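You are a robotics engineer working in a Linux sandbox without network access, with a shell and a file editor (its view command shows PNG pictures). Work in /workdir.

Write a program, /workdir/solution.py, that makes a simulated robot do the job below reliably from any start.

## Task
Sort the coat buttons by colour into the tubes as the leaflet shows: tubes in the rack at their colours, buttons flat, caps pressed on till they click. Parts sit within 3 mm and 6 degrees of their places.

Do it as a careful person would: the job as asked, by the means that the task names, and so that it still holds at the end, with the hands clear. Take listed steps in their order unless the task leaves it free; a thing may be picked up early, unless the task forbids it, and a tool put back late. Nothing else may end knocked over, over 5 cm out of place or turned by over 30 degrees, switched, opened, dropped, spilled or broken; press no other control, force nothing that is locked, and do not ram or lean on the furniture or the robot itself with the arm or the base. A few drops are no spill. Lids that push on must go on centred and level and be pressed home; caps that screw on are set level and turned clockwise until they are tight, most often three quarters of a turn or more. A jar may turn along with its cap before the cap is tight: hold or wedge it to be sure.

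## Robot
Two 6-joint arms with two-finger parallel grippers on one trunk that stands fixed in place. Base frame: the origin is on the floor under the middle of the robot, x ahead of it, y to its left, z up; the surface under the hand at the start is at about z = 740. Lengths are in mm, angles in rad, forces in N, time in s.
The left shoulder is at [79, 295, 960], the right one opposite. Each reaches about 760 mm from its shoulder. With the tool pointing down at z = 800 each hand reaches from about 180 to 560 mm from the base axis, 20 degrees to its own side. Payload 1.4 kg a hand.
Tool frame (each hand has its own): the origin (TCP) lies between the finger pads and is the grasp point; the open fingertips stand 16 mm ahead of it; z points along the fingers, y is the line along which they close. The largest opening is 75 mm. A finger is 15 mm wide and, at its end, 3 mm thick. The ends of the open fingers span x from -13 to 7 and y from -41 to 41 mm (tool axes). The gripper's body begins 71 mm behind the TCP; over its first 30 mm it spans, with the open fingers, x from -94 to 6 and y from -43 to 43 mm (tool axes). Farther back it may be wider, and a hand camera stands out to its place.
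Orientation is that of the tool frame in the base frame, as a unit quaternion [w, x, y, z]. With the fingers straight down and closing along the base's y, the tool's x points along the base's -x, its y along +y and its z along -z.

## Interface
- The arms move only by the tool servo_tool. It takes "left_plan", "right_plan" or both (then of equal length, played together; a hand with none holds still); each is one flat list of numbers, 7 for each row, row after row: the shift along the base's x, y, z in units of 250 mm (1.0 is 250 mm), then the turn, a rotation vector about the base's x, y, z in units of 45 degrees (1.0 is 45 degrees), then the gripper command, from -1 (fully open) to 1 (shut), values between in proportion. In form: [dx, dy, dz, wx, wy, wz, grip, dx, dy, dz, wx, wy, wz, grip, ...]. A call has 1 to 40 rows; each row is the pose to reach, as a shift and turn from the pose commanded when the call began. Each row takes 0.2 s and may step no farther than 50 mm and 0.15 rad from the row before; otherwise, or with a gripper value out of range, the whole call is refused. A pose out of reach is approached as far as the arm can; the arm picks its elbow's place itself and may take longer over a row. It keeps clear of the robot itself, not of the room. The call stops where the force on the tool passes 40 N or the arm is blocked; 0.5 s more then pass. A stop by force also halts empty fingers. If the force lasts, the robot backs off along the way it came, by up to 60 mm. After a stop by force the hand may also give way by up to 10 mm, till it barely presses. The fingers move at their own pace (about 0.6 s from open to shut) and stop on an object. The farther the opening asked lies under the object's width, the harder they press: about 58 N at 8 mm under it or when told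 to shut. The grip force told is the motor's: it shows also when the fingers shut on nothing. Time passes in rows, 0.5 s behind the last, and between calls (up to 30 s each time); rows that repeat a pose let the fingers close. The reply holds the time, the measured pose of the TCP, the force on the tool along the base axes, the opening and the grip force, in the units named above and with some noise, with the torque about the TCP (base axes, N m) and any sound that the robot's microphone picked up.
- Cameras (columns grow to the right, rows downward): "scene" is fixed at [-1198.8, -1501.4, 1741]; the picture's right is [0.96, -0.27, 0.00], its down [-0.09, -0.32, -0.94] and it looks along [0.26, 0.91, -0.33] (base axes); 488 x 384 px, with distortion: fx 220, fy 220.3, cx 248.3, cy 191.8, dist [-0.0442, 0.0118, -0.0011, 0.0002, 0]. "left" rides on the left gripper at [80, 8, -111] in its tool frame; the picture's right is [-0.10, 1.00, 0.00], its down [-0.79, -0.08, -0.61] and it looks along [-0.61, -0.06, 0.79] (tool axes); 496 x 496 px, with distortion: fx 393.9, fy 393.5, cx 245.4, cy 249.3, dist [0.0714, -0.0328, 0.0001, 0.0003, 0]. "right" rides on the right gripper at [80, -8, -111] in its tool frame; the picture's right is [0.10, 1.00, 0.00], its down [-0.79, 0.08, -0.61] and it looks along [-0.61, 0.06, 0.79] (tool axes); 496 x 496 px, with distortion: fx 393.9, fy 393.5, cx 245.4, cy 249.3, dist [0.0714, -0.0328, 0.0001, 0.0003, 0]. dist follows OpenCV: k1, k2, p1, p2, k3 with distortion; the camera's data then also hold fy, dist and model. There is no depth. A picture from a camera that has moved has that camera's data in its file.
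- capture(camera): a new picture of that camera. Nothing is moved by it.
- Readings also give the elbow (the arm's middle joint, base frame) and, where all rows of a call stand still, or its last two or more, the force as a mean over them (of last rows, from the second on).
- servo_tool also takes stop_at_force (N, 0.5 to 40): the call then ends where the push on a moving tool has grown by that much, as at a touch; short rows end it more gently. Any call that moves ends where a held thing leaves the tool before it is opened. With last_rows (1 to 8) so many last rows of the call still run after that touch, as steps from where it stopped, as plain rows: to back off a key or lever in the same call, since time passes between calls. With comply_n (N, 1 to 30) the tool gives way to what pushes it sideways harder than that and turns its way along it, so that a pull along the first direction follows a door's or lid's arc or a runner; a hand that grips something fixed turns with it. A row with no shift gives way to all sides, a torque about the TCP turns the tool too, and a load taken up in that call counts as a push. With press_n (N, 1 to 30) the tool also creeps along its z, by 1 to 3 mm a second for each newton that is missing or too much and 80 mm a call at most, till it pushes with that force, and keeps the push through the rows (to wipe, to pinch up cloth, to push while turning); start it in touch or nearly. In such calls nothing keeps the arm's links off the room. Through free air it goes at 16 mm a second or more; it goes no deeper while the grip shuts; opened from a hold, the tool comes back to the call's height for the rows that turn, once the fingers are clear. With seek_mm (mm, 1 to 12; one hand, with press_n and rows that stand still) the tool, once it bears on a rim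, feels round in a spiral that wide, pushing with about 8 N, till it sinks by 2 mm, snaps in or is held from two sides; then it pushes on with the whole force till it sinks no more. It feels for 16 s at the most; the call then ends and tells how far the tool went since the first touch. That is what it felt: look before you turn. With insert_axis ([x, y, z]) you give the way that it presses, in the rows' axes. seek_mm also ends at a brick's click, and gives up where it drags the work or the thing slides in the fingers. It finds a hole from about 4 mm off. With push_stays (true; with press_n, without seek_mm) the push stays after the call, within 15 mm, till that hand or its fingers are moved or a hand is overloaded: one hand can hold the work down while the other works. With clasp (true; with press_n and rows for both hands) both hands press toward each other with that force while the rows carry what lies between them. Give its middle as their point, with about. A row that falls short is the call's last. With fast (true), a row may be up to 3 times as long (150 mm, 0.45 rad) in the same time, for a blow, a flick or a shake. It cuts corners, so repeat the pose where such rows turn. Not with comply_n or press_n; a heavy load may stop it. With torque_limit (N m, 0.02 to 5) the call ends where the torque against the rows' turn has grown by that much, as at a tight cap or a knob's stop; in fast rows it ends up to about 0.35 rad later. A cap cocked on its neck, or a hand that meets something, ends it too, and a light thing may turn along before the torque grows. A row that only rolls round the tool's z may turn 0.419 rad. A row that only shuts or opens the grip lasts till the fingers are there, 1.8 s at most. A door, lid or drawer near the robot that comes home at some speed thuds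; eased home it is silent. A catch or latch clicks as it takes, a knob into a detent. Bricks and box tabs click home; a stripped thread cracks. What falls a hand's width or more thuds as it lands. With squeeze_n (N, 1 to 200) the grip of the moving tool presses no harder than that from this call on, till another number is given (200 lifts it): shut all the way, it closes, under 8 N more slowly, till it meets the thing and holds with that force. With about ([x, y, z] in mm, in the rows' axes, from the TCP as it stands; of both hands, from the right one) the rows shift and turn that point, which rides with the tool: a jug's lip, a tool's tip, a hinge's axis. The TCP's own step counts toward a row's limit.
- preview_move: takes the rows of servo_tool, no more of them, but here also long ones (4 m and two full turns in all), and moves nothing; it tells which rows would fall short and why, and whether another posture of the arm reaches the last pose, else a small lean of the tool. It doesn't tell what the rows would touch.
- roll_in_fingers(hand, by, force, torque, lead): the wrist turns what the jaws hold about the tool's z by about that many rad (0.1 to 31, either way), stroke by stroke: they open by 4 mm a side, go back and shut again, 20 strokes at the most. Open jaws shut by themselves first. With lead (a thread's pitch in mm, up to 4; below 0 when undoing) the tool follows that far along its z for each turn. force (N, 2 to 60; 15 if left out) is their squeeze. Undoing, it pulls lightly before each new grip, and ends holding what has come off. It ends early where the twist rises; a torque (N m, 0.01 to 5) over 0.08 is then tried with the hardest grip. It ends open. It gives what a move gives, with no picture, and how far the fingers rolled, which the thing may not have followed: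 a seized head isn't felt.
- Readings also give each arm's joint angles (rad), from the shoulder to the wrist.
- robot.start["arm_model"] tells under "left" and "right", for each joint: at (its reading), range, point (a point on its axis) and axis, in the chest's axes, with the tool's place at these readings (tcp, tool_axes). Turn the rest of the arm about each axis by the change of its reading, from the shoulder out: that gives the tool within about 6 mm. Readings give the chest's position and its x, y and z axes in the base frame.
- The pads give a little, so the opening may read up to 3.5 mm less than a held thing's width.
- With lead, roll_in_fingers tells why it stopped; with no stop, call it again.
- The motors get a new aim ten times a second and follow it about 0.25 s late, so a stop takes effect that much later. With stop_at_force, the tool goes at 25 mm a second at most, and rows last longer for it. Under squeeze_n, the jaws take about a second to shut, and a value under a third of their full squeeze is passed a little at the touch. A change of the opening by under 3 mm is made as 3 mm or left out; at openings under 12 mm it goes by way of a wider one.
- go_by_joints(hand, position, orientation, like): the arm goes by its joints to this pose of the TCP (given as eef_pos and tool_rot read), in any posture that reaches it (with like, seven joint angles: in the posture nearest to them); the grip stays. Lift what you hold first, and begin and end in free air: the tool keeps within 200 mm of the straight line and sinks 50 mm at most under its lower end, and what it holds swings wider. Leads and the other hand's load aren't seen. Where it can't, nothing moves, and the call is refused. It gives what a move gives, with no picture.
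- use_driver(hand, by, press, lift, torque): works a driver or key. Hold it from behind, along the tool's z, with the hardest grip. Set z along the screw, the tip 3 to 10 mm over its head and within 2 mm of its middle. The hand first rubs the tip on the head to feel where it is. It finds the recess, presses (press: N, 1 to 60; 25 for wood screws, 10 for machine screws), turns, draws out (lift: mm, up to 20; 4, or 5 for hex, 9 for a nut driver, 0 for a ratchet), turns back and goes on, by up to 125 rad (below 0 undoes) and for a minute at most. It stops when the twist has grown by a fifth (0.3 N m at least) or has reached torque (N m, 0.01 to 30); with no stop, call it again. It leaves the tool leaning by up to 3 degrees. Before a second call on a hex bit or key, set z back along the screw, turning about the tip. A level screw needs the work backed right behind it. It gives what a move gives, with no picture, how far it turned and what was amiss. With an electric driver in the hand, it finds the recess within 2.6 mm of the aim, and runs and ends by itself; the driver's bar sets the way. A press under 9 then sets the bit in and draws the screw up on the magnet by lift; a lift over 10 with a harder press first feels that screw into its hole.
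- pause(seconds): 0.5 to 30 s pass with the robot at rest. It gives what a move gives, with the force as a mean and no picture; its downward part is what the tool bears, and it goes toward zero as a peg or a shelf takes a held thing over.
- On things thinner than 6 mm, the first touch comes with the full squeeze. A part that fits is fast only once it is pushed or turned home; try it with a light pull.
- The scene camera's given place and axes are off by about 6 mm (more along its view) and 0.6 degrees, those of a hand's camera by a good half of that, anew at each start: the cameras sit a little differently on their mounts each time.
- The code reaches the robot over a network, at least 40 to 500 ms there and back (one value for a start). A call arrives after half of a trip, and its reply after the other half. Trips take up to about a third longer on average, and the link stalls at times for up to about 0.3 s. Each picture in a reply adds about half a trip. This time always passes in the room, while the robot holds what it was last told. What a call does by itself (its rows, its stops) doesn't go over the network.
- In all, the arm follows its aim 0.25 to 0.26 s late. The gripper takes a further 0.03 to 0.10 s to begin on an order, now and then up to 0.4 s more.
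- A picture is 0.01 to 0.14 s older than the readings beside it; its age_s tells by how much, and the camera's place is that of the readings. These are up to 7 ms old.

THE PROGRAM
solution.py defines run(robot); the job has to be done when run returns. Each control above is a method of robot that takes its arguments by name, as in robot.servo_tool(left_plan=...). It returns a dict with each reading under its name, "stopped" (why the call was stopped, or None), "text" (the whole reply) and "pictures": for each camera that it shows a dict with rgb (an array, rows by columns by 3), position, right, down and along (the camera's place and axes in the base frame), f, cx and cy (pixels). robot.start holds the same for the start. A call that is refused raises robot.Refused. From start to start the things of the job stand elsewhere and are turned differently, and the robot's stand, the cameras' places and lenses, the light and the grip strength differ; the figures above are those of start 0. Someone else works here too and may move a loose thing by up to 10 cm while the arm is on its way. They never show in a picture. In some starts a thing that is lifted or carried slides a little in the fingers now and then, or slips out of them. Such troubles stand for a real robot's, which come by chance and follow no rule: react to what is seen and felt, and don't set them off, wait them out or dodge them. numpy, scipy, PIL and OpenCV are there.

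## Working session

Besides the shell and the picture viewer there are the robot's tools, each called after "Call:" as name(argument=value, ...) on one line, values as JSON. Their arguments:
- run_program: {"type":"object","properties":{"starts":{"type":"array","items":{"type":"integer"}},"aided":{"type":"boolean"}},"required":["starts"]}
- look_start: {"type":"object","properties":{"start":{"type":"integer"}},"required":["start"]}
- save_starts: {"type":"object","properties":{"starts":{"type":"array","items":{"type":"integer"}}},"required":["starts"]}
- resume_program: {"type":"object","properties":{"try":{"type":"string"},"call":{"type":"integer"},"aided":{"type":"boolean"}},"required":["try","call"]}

Start 0 reads:
t: 0.0
left_eef_pos: [328.6, 223.4, 961.5]
left_tool_rot: [0.007, 0.001, 1.0, 0.003]
left_contact_force: [-0.6, 0.4, -0.1]
left_wrist_torque: [0.01, -0.01, 0.03]
left_width: 75.0
left_gripper_force: 0.1
left_joint angles: [0.246, 0.18, 0.0, 1.7, 1.251, 1.581, 0.244]
left_elbow: [125.0, 283.9, 1220.1]
right_eef_pos: [258.4, -85.3, 1002.8]
right_tool_rot: [0.002, -0.001, 1.0, 0.01]
right_contact_force: [-0.4, -0.7, -0.1]
right_wrist_torque: [-0.02, -0.02, 0.03]
right_width: 75.0
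right_gripper_force: 0.0
right_joint angles: [0.719, 0.187, 0.0, 1.531, 1.408, 1.557, 0.716]
right_elbow: [112.2, -255.1, 1219.0]
chest position: [-0.1, -0.0, 960.0]
chest axes: [[1.0, -0.0004, 0.0], [0.0004, 1.0, 0.0], [0.0, 0.0, 1.0]]
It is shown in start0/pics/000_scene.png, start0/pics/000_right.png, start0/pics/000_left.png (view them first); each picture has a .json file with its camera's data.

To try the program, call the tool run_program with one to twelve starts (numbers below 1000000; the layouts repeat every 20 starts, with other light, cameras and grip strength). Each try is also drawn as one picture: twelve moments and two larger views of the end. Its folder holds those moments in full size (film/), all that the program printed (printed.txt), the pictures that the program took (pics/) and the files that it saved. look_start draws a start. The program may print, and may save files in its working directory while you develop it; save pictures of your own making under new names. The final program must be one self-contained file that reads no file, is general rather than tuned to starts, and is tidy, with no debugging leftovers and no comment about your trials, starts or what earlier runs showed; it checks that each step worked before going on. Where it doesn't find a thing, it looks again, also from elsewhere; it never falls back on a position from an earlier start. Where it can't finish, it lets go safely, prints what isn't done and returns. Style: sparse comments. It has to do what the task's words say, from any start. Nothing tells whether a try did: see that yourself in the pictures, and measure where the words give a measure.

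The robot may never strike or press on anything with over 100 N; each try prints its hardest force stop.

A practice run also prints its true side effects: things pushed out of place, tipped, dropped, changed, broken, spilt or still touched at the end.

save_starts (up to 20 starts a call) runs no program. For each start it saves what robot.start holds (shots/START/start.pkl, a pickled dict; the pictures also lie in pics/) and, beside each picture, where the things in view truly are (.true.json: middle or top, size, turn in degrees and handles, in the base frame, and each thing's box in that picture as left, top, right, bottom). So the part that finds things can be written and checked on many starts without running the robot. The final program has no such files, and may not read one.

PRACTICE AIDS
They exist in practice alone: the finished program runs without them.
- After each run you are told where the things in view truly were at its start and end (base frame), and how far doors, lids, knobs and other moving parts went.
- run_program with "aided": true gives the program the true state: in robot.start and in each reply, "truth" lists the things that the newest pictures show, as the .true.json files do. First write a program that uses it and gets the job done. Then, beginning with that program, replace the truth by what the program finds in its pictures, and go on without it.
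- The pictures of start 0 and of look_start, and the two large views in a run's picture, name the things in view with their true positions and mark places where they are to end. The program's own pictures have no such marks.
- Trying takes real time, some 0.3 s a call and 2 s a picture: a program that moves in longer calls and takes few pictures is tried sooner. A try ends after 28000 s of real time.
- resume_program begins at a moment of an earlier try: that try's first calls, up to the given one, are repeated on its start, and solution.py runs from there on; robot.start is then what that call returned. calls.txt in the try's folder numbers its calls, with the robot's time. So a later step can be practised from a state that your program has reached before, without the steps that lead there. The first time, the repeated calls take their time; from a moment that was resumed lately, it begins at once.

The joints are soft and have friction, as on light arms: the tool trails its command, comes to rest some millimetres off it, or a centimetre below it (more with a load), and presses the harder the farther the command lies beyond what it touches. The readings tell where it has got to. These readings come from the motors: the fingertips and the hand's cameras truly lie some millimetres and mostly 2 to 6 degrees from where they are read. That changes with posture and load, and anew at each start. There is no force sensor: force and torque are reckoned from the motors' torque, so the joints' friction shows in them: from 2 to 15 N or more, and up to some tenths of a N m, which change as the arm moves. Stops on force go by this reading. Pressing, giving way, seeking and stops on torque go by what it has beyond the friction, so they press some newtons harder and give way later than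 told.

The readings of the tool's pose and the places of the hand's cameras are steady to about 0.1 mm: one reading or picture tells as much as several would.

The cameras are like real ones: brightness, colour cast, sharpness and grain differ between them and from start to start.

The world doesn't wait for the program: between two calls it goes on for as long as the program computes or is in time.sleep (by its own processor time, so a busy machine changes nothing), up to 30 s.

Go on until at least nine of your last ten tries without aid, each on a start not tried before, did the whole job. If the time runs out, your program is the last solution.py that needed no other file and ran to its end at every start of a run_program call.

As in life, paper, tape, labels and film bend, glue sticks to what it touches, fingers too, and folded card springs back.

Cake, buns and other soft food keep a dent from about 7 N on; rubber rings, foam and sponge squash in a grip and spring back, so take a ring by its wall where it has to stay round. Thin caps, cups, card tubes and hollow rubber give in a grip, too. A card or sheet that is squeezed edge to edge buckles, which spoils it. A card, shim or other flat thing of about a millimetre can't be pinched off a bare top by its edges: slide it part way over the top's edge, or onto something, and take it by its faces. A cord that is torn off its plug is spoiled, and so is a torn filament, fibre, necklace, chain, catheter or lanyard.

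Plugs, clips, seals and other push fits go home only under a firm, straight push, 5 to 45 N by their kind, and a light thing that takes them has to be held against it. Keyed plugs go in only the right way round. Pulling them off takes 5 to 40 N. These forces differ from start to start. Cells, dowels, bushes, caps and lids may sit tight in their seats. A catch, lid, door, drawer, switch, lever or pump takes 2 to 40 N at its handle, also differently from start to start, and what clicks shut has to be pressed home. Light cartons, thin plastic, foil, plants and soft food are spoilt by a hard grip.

```bash
cd /workdir; ls -laR . | head -50; cat start0/pics/*.json; nproc; free -g; python3 -c "import cv2, numpy, scipy; print(cv2.__version__, numpy.__version__, scipy.__version__)"
```

```text
.:
total 16
drwxr-xr-x  4 agent agent 4096 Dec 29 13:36 .
drwxr-xr-x 22 root  root  4096 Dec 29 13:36 ..
drwxr-xr-x  2 agent agent 4096 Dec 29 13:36 pics
drwxr-xr-x  3 agent agent 4096 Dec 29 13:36 start0

./pics:
total 8
drwxr-xr-x 2 agent agent 4096 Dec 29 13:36 .
drwxr-xr-x 4 agent agent 4096 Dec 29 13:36 ..

./start0:
total 12
drwxr-xr-x 3 agent agent 4096 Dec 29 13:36 .
drwxr-xr-x 4 agent agent 4096 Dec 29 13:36 ..
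drwxr-xr-x 2 agent agent 4096 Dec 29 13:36 pics

./start0/pics:
total 864
drwxr-xr-x 2 agent agent   4096 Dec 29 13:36 .
drwxr-xr-x 3 agent agent   4096 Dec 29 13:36 ..
-rw-r--r-- 1 agent agent    274 Jan  1  1970 000_left.json
-rw-r--r-- 1 agent agent 304520 Jan  1  1970 000_left.png
-rw-r--r-- 1 agent agent    273 Jan  1  1970 000_right.json
-rw-r--r-- 1 agent agent 292514 Jan  1  1970 000_right.png
-rw-r--r-- 1 agent agent    279 Jan  1  1970 000_scene.json
-rw-r--r-- 1 agent agent 258988 Jan  1  1970 000_scene.png
{"position": [245.9, 229.9, 1071.2], "right": [0.101, 0.9949, 0.0089], "down": [0.7784, -0.0846, 0.6221], "along": [0.6196, -0.0559, -0.7829], "f": 393.9, "cx": 245.4, "cy": 249.3, "fy": 393.5, "dist": [0.0714, -0.0328, 0.0001, 0.0003, 0], "model": "radial", "age_s": 0.044}{"position": [177.6, -96.2, 1113.9], "right": [-0.0981, 0.995, 0.0197], "down": [0.7849, 0.0651, 0.6162], "along": [0.6118, 0.0759, -0.7873], "f": 393.9, "cx": 245.4, "cy": 249.3, "fy": 393.5, "dist": [0.0714, -0.0328, 0.0001, 0.0003, 0], "model": "radial", "age_s": 0.033}{"position": [-1198.8, -1501.4, 1741.0], "right": [0.9622, -0.2724, 0.0], "down": [-0.0908, -0.3206, -0.9428], "along": [0.2569, 0.9072, -0.3332], "f": 220.0, "cx": 248.3, "cy": 191.8, "fy": 220.3, "dist": [-0.0442, 0.0118, -0.0011, 0.0002, 0], "model": "radial", "age_s": 0.029}2
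               total        used        free      shared  buff/cache   available
Mem:               3           0           3           0           0           3
Swap:              0           0           0
4.12.0 2.3.5 1.16.1
```

View /workdir/start0/pics/000_scene.png

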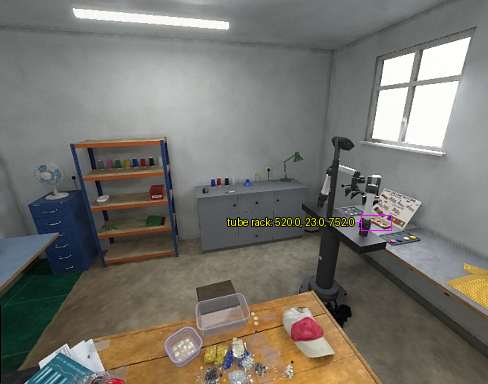

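View /workdir/start0/pics/000_right.png

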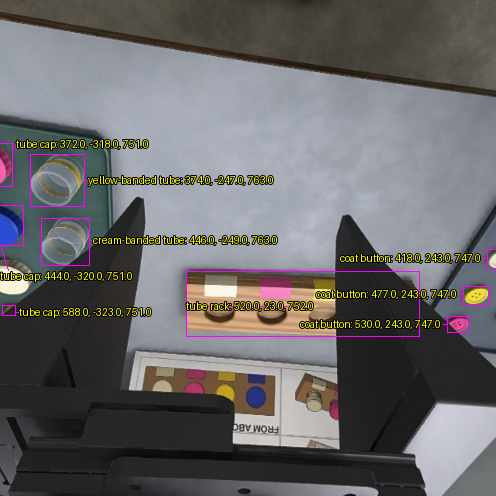

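View /workdir/start0/pics/000_left.png

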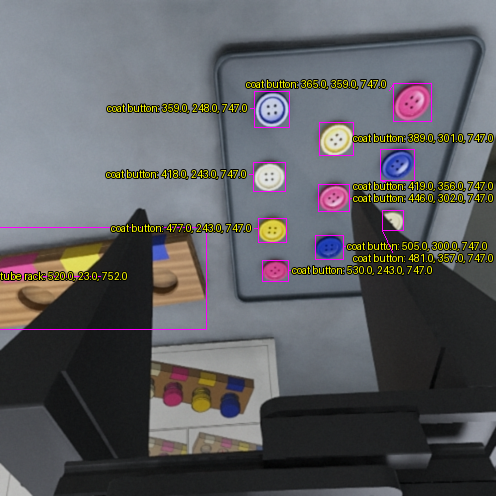

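Call:
save_starts(starts=[0,1,2,3,4,5,6,7,8,9,10,11,12,13,14,15,16,17,18,19])

```text
shots/0: start.pkl, pics/000_scene.true.json, pics/000_right.true.json, pics/000_left.true.json
shots/1: start.pkl, pics/000_scene.true.json, pics/000_right.true.json, pics/000_left.true.json
shots/2: start.pkl, pics/000_scene.true.json, pics/000_right.true.json, pics/000_left.true.json
shots/3: start.pkl, pics/000_scene.true.json, pics/000_right.true.json, pics/000_left.true.json
shots/4: start.pkl, pics/000_scene.true.json, pics/000_right.true.json, pics/000_left.true.json
shots/5: start.pkl, pics/000_scene.true.json, pics/000_right.true.json, pics/000_left.true.json
shots/6: start.pkl, pics/000_scene.true.json, pics/000_right.true.json, pics/000_left.true.json
shots/7: start.pkl, pics/000_scene.true.json, pics/000_right.true.json, pics/000_left.true.json
shots/8: start.pkl, pics/000_scene.true.json, pics/000_right.true.json, pics/000_left.true.json
shots/9: start.pkl, pics/000_scene.true.json, pics/000_right.true.json, pics/000_left.true.json
shots/10: start.pkl, pics/000_scene.true.json, pics/000_right.true.json, pics/000_left.true.json
shots/11: start.pkl, pics/000_scene.true.json, pics/000_right.true.json, pics/000_left.true.json
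shots/12: start.pkl, pics/000_scene.true.json, pics/000_right.true.json, pics/000_left.true.json
shots/13: start.pkl, pics/000_scene.true.json, pics/000_right.true.json, pics/000_left.true.json
shots/14: start.pkl, pics/000_scene.true.json, pics/000_right.true.json, pics/000_left.true.json
shots/15: start.pkl, pics/000_scene.true.json, pics/000_right.true.json, pics/000_left.true.json
shots/16: start.pkl, pics/000_scene.true.json, pics/000_right.true.json, pics/000_left.true.json
shots/17: start.pkl, pics/000_scene.true.json, pics/000_right.true.json, pics/000_left.true.json
shots/18: start.pkl, pics/000_scene.true.json, pics/000_right.true.json, pics/000_left.true.json
shots/19: start.pkl, pics/000_scene.true.json, pics/000_right.true.json, pics/000_left.true.json
```

Call:
look_start(start=1)

```text
t: 0.0
left_eef_pos: [252.6, 305.7, 1008.1]
left_tool_rot: [0.003, 0.001, 1.0, 0.005]
left_contact_force: [-0.8, 0.0, -1.1]
left_wrist_torque: [-0.03, 0.01, 0.0]
left_width: 75.0
left_gripper_force: 0.0
left_joint angles: [-0.017, -0.136, 0.0, 1.84, 1.431, 1.581, -0.019]
left_elbow: [43.9, 299.9, 1222.0]
right_eef_pos: [307.5, -370.6, 955.5]
right_tool_rot: [-0.011, 0.001, 1.0, -0.008]
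right_contact_force: [0.1, 0.9, -0.9]
right_wrist_torque: [0.02, -0.02, 0.04]
right_width: 75.0
right_gripper_force: 0.1
right_joint angles: [-0.225, 0.129, 0.0, 1.791, 1.243, 1.592, -0.223]
right_elbow: [112.1, -312.0, 1221.9]
chest position: [0.0, -0.1, 959.9]
chest axes: [[1.0, -0.0004, 0.0], [0.0004, 1.0, 0.0], [0.0, 0.0, 1.0]]
pictures: runs/002_start1/pics/000_scene.png, runs/002_start1/pics/000_right.png, runs/002_start1/pics/000_left.png
```

```bash
cd /workdir; ls shots/0 shots/0/pics; for f in shots/0/pics/*.true.json; do echo $f; cat $f; echo; done; python3 -c "
import pickle
d=pickle.load(open('shots/0/start.pkl','rb'))
for k,v in d.items():
    if k=='pictures':
        for c,p in v.items(): print(c,{a:(b if a!='rgb' else b.shape) for a,b in p.items()})
    else: print(k,repr(v))
"
```

```text
shots/0:
pics
start.pkl

shots/0/pics:
000_left.json
000_left.png
000_left.true.json
000_right.json
000_right.png
000_right.true.json
000_scene.json
000_scene.png
000_scene.true.json
shots/0/pics/000_left.true.json
{"time_s": 0.0, "things": [{"name": "tube rack", "centre": [520.0, 23.0, 752.0], "size": [280.0, 80.0, 24.0], "yaw": -86.0, "tilt": 0, "foot_top_z": [740.0, 764.0], "box": [-6, 227, 206, 329]}, {"name": "coat button", "centre": [419.0, 356.0, 747.0], "size": [28.0, 28.0, 6.0], "yaw": -37.0, "tilt": 0, "foot_top_z": [744.0, 750.0], "box": [380, 149, 414, 180]}, {"name": "coat button", "centre": [505.0, 300.0, 747.0], "size": [28.0, 28.0, 6.0], "yaw": -88.0, "tilt": 0, "foot_top_z": [744.0, 750.0], "box": [315, 235, 343, 259]}, {"name": "coat button", "centre": [359.0, 248.0, 747.0], "size": [28.0, 28.0, 6.0], "yaw": -89.0, "tilt": 0, "foot_top_z": [744.0, 750.0], "box": [254, 91, 289, 127]}, {"name": "yellow-banded tube", "centre": [374.0, -247.0, 763.0], "size":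 [36.0, 36.0, 38.0], "yaw": -91.0, "tilt": 0, "foot_top_z": [744.0, 782.0]}, {"name": "coat button", "centre": [389.0, 301.0, 747.0], "size": [28.0, 28.0, 6.0], "yaw": -50.0, "tilt": 0, "foot_top_z": [744.0, 750.0], "box": [319, 122, 353, 155]}, {"name": "coat button", "centre": [477.0, 243.0, 747.0], "size": [28.0, 28.0, 6.0], "yaw": -10.0, "tilt": 0, "foot_top_z": [744.0, 750.0], "box": [258, 218, 286, 242]}, {"name": "coat button", "centre": [365.0, 359.0, 747.0], "size": [28.0, 28.0, 6.0], "yaw": -36.0, "tilt": 0, "foot_top_z": [744.0, 750.0], "box": [393, 83, 431, 121]}, {"name": "coat button", "centre": [446.0, 302.0, 747.0], "size": [28.0, 28.0, 6.0], "yaw": -46.0, "tilt": 0, "foot_top_z": [744.0, 750.0], "box": [318, 184, 349, 211]}, {"name": "coat button", "centre": [530.0, 243.0, 747.0], "size": [28.0, 28.0, 6.0], "yaw": -47.0, "tilt": 0, "foot_top_z": [744.0, 750.0], "box": [262, 260, 288, 281]}, {"name": "cream-banded tube", "centre": [446.0, -249.0, 763.0], "size": [36.0, 36.0, 38.0], "yaw": -91.0, "tilt": 0, "foot_top_z": [744.0, 782.0]}, {"name": "coat button", "centre": [481.0, 357.0, 747.0], "size": [28.0, 28.0, 6.0], "yaw": -70.0, "tilt": 0, "foot_top_z": [744.0, 750.0], "box": [382, 210, 403, 230]}, {"name": "coat button", "centre": [418.0, 243.0, 747.0], "size": [28.0, 28.0, 6.0], "yaw": -91.0, "tilt": 0, "foot_top_z": [744.0, 750.0], "box": [253, 162, 285, 191]}, {"name": "tube cap", "centre": [444.0, -320.0, 751.0], "size": [43.0, 43.0, 15.0], "yaw": -91.0, "tilt": 0, "foot_top_z": [744.0, 759.0]}, {"name": "tube cap", "centre": [588.0, -323.0, 751.0], "size": [43.0, 43.0, 15.0], "yaw": -91.0, "tilt": 0, "foot_top_z": [744.0, 759.0]}, {"name": "tube cap", "centre": [372.0, -318.0, 751.0], "size": [43.0, 43.0, 15.0], "yaw": -91.0, "tilt": 0, "foot_top_z":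 [744.0, 759.0]}]}
shots/0/pics/000_right.true.json
{"time_s": 0.0, "things": [{"name": "tube rack", "centre": [520.0, 23.0, 752.0], "size": [280.0, 80.0, 24.0], "yaw": -86.0, "tilt": 0, "foot_top_z": [740.0, 764.0], "box": [186, 271, 419, 336]}, {"name": "coat button", "centre": [419.0, 356.0, 747.0], "size": [28.0, 28.0, 6.0], "yaw": -37.0, "tilt": 0, "foot_top_z": [744.0, 750.0]}, {"name": "coat button", "centre": [505.0, 300.0, 747.0], "size": [28.0, 28.0, 6.0], "yaw": -88.0, "tilt": 0, "foot_top_z": [744.0, 750.0]}, {"name": "coat button", "centre": [359.0, 248.0, 747.0], "size": [28.0, 28.0, 6.0], "yaw": -89.0, "tilt": 0, "foot_top_z": [744.0, 750.0]}, {"name": "yellow-banded tube", "centre": [374.0, -247.0, 763.0], "size": [36.0, 36.0, 38.0], "yaw": -91.0, "tilt": 0, "foot_top_z": [744.0, 782.0], "box": [30, 154, 84, 206]}, {"name": "coat button", "centre": [389.0, 301.0, 747.0], "size": [28.0, 28.0, 6.0], "yaw": -50.0, "tilt": 0, "foot_top_z": [744.0, 750.0]}, {"name": "coat button", "centre": [477.0, 243.0, 747.0], "size": [28.0, 28.0, 6.0], "yaw": -10.0, "tilt": 0, "foot_top_z": [744.0, 750.0], "box": [463, 286, 488, 304]}, {"name": "coat button", "centre": [365.0, 359.0, 747.0], "size": [28.0, 28.0, 6.0], "yaw": -36.0, "tilt": 0, "foot_top_z": [744.0, 750.0]}, {"name": "coat button", "centre": [446.0, 302.0, 747.0], "size": [28.0, 28.0, 6.0], "yaw": -46.0, "tilt": 0, "foot_top_z": [744.0, 750.0]}, {"name": "coat button", "centre": [530.0, 243.0, 747.0], "size": [28.0, 28.0, 6.0], "yaw": -47.0, "tilt": 0, "foot_top_z": [744.0, 750.0], "box": [447, 316, 468, 332]}, {"name": "cream-banded tube", "centre": [446.0, -249.0, 763.0], "size": [36.0, 36.0, 38.0], "yaw": -91.0, "tilt": 0, "foot_top_z": [744.0, 782.0], "box": [41, 218, 89, 265]}, {"name": "coat button", "centre":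 [481.0, 357.0, 747.0], "size": [28.0, 28.0, 6.0], "yaw": -70.0, "tilt": 0, "foot_top_z": [744.0, 750.0]}, {"name": "coat button", "centre": [418.0, 243.0, 747.0], "size": [28.0, 28.0, 6.0], "yaw": -91.0, "tilt": 0, "foot_top_z": [744.0, 750.0], "box": [487, 249, 497, 268]}, {"name": "tube cap", "centre": [444.0, -320.0, 751.0], "size": [43.0, 43.0, 15.0], "yaw": -91.0, "tilt": 0, "foot_top_z": [744.0, 759.0], "box": [-6, 205, 23, 245]}, {"name": "tube cap", "centre": [588.0, -323.0, 751.0], "size": [43.0, 43.0, 15.0], "yaw": -91.0, "tilt": 0, "foot_top_z": [744.0, 759.0], "box": [2, 305, 15, 315]}, {"name": "tube cap", "centre": [372.0, -318.0, 751.0], "size": [43.0, 43.0, 15.0], "yaw": -91.0, "tilt": 0, "foot_top_z": [744.0, 759.0], "box": [-7, 143, 12, 186]}]}
shots/0/pics/000_scene.true.json
{"time_s": 0.0, "things": [{"name": "tube rack", "centre": [520.0, 23.0, 752.0], "size": [280.0, 80.0, 24.0], "yaw": -86.0, "tilt": 0, "foot_top_z": [740.0, 764.0], "box": [361, 215, 391, 230]}, {"name": "coat button", "centre": [419.0, 356.0, 747.0], "size": [28.0, 28.0, 6.0], "yaw": -37.0, "tilt": 0, "foot_top_z": [744.0, 750.0]}, {"name": "coat button", "centre": [505.0, 300.0, 747.0], "size": [28.0, 28.0, 6.0], "yaw": -88.0, "tilt": 0, "foot_top_z": [744.0, 750.0]}, {"name": "coat button", "centre": [359.0, 248.0, 747.0], "size": [28.0, 28.0, 6.0], "yaw": -89.0, "tilt": 0, "foot_top_z": [744.0, 750.0]}, {"name": "yellow-banded tube", "centre": [374.0, -247.0, 763.0], "size": [36.0, 36.0, 38.0], "yaw": -91.0, "tilt": 0, "foot_top_z": [744.0, 782.0]}, {"name": "coat button", "centre": [389.0, 301.0, 747.0], "size": [28.0, 28.0, 6.0], "yaw": -50.0, "tilt": 0, "foot_top_z": [744.0, 750.0]}, {"name": "coat button", "centre": [477.0, 243.0, 747.0], "size": [28.0, 28.0, 6.0], "yaw":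 -10.0, "tilt": 0, "foot_top_z": [744.0, 750.0]}, {"name": "coat button", "centre": [365.0, 359.0, 747.0], "size": [28.0, 28.0, 6.0], "yaw": -36.0, "tilt": 0, "foot_top_z": [744.0, 750.0]}, {"name": "coat button", "centre": [446.0, 302.0, 747.0], "size": [28.0, 28.0, 6.0], "yaw": -46.0, "tilt": 0, "foot_top_z": [744.0, 750.0]}, {"name": "coat button", "centre": [530.0, 243.0, 747.0], "size": [28.0, 28.0, 6.0], "yaw": -47.0, "tilt": 0, "foot_top_z": [744.0, 750.0]}, {"name": "cream-banded tube", "centre": [446.0, -249.0, 763.0], "size": [36.0, 36.0, 38.0], "yaw": -91.0, "tilt": 0, "foot_top_z": [744.0, 782.0]}, {"name": "coat button", "centre": [481.0, 357.0, 747.0], "size": [28.0, 28.0, 6.0], "yaw": -70.0, "tilt": 0, "foot_top_z": [744.0, 750.0]}, {"name": "coat button", "centre": [418.0, 243.0, 747.0], "size": [28.0, 28.0, 6.0], "yaw": -91.0, "tilt": 0, "foot_top_z": [744.0, 750.0]}, {"name": "tube cap", "centre": [444.0, -320.0, 751.0], "size": [43.0, 43.0, 15.0], "yaw": -91.0, "tilt": 0, "foot_top_z": [744.0, 759.0]}, {"name": "tube cap", "centre": [588.0, -323.0, 751.0], "size": [43.0, 43.0, 15.0], "yaw": -91.0, "tilt": 0, "foot_top_z": [744.0, 759.0]}, {"name": "tube cap", "centre": [372.0, -318.0, 751.0], "size": [43.0, 43.0, 15.0], "yaw": -91.0, "tilt": 0, "foot_top_z": [744.0, 759.0]}]}
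stopped None
text 't: 0.0\nleft_eef_pos: [328.6, 223.4, 961.5]\nleft_tool_rot: [0.007, 0.001, 1.0, 0.003]\nleft_contact_force: [-0.6, 0.4, -0.1]\nleft_wrist_torque: [0.01, -0.01, 0.03]\nleft_width: 75.0\nleft_gripper_force: 0.1\nleft_joint angles: [0.246, 0.18, 0.0, 1.7, 1.251, 1.581, 0.244]\nleft_elbow: [125.0, 283.9, 1220.1]\nright_eef_pos: [258.4, -85.3, 1002.8]\nright_tool_rot: [0.002, -0.001, 1.0, 0.01]\nright_contact_force: [-0.4, -0.7, -0.1]\nright_wrist_torque: [-0.02, -0.02, 0.03]\nright_width: 75.0\nright_gripper_force: 0.0\nright_joint angles: [0.719, 0.187, 0.0, 1.531, 1.408, 1.557, 0.716]\nright_elbow: [112.2, -255.1, 1219.0]\nchest position: [-0.1, -0.0, 960.0]\nchest axes: [[1.0, -0.0004, 0.0], [0.0004, 1.0, 0.0], [0.0, 0.0, 1.0]]'
t 0.0
left_eef_pos [328.6, 223.4, 961.5]
left_tool_rot [0.007, 0.001, 1.0, 0.003]
left_contact_force [-0.6, 0.4, -0.1]
left_wrist_torque [0.01, -0.01, 0.03]
left_width 75.0
left_gripper_force 0.1
left_joint angles [0.246, 0.18, 0.0, 1.7, 1.251, 1.581, 0.244]
left_elbow [125.0, 283.9, 1220.1]
right_eef_pos [258.4, -85.3, 1002.8]
right_tool_rot [0.002, -0.001, 1.0, 0.01]
right_contact_force [-0.4, -0.7, -0.1]
right_wrist_torque [-0.02, -0.02, 0.03]
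right_width 75.0
right_gripper_force 0.0
right_joint angles [0.719, 0.187, 0.0, 1.531, 1.408, 1.557, 0.716]
right_elbow [112.2, -255.1, 1219.0]
chest position [-0.1, -0.0, 960.0]
chest axes [[1.0, -0.0004, 0.0], [0.0004, 1.0, 0.0], [0.0, 0.0, 1.0]]
scene {'position': array([-1198.8, -1501.4,  1741. ]), 'right': array([ 0.9622, -0.2724,  0.    ]), 'down': array([-0.0908, -0.3206, -0.9428]), 'along': array([ 0.2569,  0.9072, -0.3332]), 'f': 220.0, 'cx': 248.3, 'cy': 191.8, 'fy': 220.3, 'dist': array([-0.0442,  0.0118, -0.0011,  0.0002,  0.    ]), 'model': 'radial', 'age_s': 0.029, 'rgb': (384, 488, 3)}
right {'position': array([ 177.6,  -96.2, 1113.9]), 'right': array([-0.0981,  0.995 ,  0.0197]), 'down': array([0.7849, 0.0651, 0.6162]), 'along': array([ 0.6118,  0.0759, -0.7873]), 'f': 393.9, 'cx': 245.4, 'cy': 249.3, 'fy': 393.5, 'dist': array([ 0.0714, -0.0328,  0.0001,  0.0003,  0.    ]), 'model': 'radial', 'age_s': 0.033, 'rgb': (496, 496, 3)}
left {'position': array([ 245.9,  229.9, 1071.2]), 'right': array([0.101 , 0.9949, 0.0089]), 'down': array([ 0.7784, -0.0846,  0.6221]), 'along': array([ 0.6196, -0.0559, -0.7829]), 'f': 393.9, 'cx': 245.4, 'cy': 249.3, 'fy': 393.5, 'dist': array([ 0.0714, -0.0328,  0.0001,  0.0003,  0.    ]), 'model': 'radial', 'age_s': 0.044, 'rgb': (496, 496, 3)}
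arm_model {'left': {'at': [0.24539, 0.18047, 0.0, 1.69943, 1.25053, 1.58162, 0.24452], 'range': [[-2.58309, 3.01942], [-1.53589, 2.05949], [0.0, 0.0], [0.03491, 3.05433], [-1.53589, 1.53589], [0.03491, 3.10669], [-2.05949, 2.05949]], 'point': [[60.0, 300.0, -40.9], [79.4, 295.1, 0.0], [79.4, 295.1, 0.0], [125.3, 283.6, 259.7], [369.5, 222.5, 242.4], [408.6, 212.7, 168.8], [370.7, 222.6, 133.1]], 'axis': [[0.0, 0.0, -1.0], [0.2429, 0.9701, 0.0], [0.0, 0.0, 0.0], [0.2429, 0.9701, 0.0], [0.2429, 0.9701, 0.0], [0.97, -0.2429, 0.0113], [-0.0135, -0.0077, 0.9999]], 'slides': [False, False, False, False, False, False, False], 'tcp': [328.5, 223.6, 1.5], 'tool_axes': [[-0.9999, 0.0008, -0.0135], [0.0007, 1.0, 0.0077], [0.0135, 0.0077, -0.9999]]}, 'right': {'at': [0.71838, 0.1864, 0.0, 1.53048, 1.40866, 1.55753, 0.71558], 'range': [[-2.58309, 3.01942], [-1.53589, 2.05949], [0.0, 0.0], [0.03491, 3.05433], [-1.53589, 1.53589], [0.03491, 3.10669], [-2.05949, 2.05949]], 'point': [[60.0, -300.0, -40.9], [75.0, -286.8, 0.0], [75.0, -286.8, 0.0], [111.9, -254.6, 259.4], [301.0, -89.3, 283.1], [331.6, -62.6, 209.8], [302.0, -87.9, 173.8]], 'axis': [[0.0, 0.0, 1.0], [-0.6581, 0.7529, 0.0], [0.0, 0.0, 0.0], [-0.6581, 0.7529, 0.0], [-0.6581, 0.7529, 0.0], [-0.7528, -0.658, -0.016], [0.0034, 0.0205, -0.9998]], 'slides': [False, False, False, False, False, False, False], 'tcp': [258.4, -85.3, 42.7], 'tool_axes': [[-1.0, -0.0027, -0.0034], [-0.0028, 0.9998, 0.0204], [0.0034, 0.0205, -0.9998]]}}
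```

```bash
cd /workdir; mkdir -p dev; cat > dev/mont.py <<'E'
import sys, cv2, numpy as np
def mont(files, out, cols=4, scale=1.0):
    ims=[cv2.imread(f) for f in files]
    h=max(i.shape[0] for i in ims); w=max(i.shape[1] for i in ims)
    rows=(len(ims)+cols-1)//cols
    M=np.zeros((rows*h,cols*w,3),np.uint8)
    for k,(i,f) in enumerate(zip(ims,files)):
        i=i.copy()
        cv2.putText(i,f[-32:],(2,12),0,0.4,(0,255,0),1)
        M[k//cols*h:k//cols*h+i.shape[0],k%cols*w:k%cols*w+i.shape[1]]=i
    if scale!=1: M=cv2.resize(M,None,fx=scale,fy=scale,interpolation=cv2.INTER_AREA if scale<1 else cv2.INTER_CUBIC)
    cv2.imwrite(out,M)
if __name__=='__main__':
    mont(sys.argv[4:],sys.argv[1],int(sys.argv[2]),float(sys.argv[3]))
E
python3 dev/mont.py dev/m0.png 4 1 $(for s in 1 2 3 4 5 6; do echo shots/$s/pics/000_right.png shots/$s/pics/000_left.png; done)
python3 dev/mont.py dev/m1.png 4 1 $(for s in 7 8 9 10 11 12; do echo shots/$s/pics/000_right.png shots/$s/pics/000_left.png; done)
python3 dev/mont.py dev/m2.png 4 1 $(for s in 13 14 15 16 17 18 19; do echo shots/$s/pics/000_right.png shots/$s/pics/000_left.png; done)
```

```text
(no output)
```

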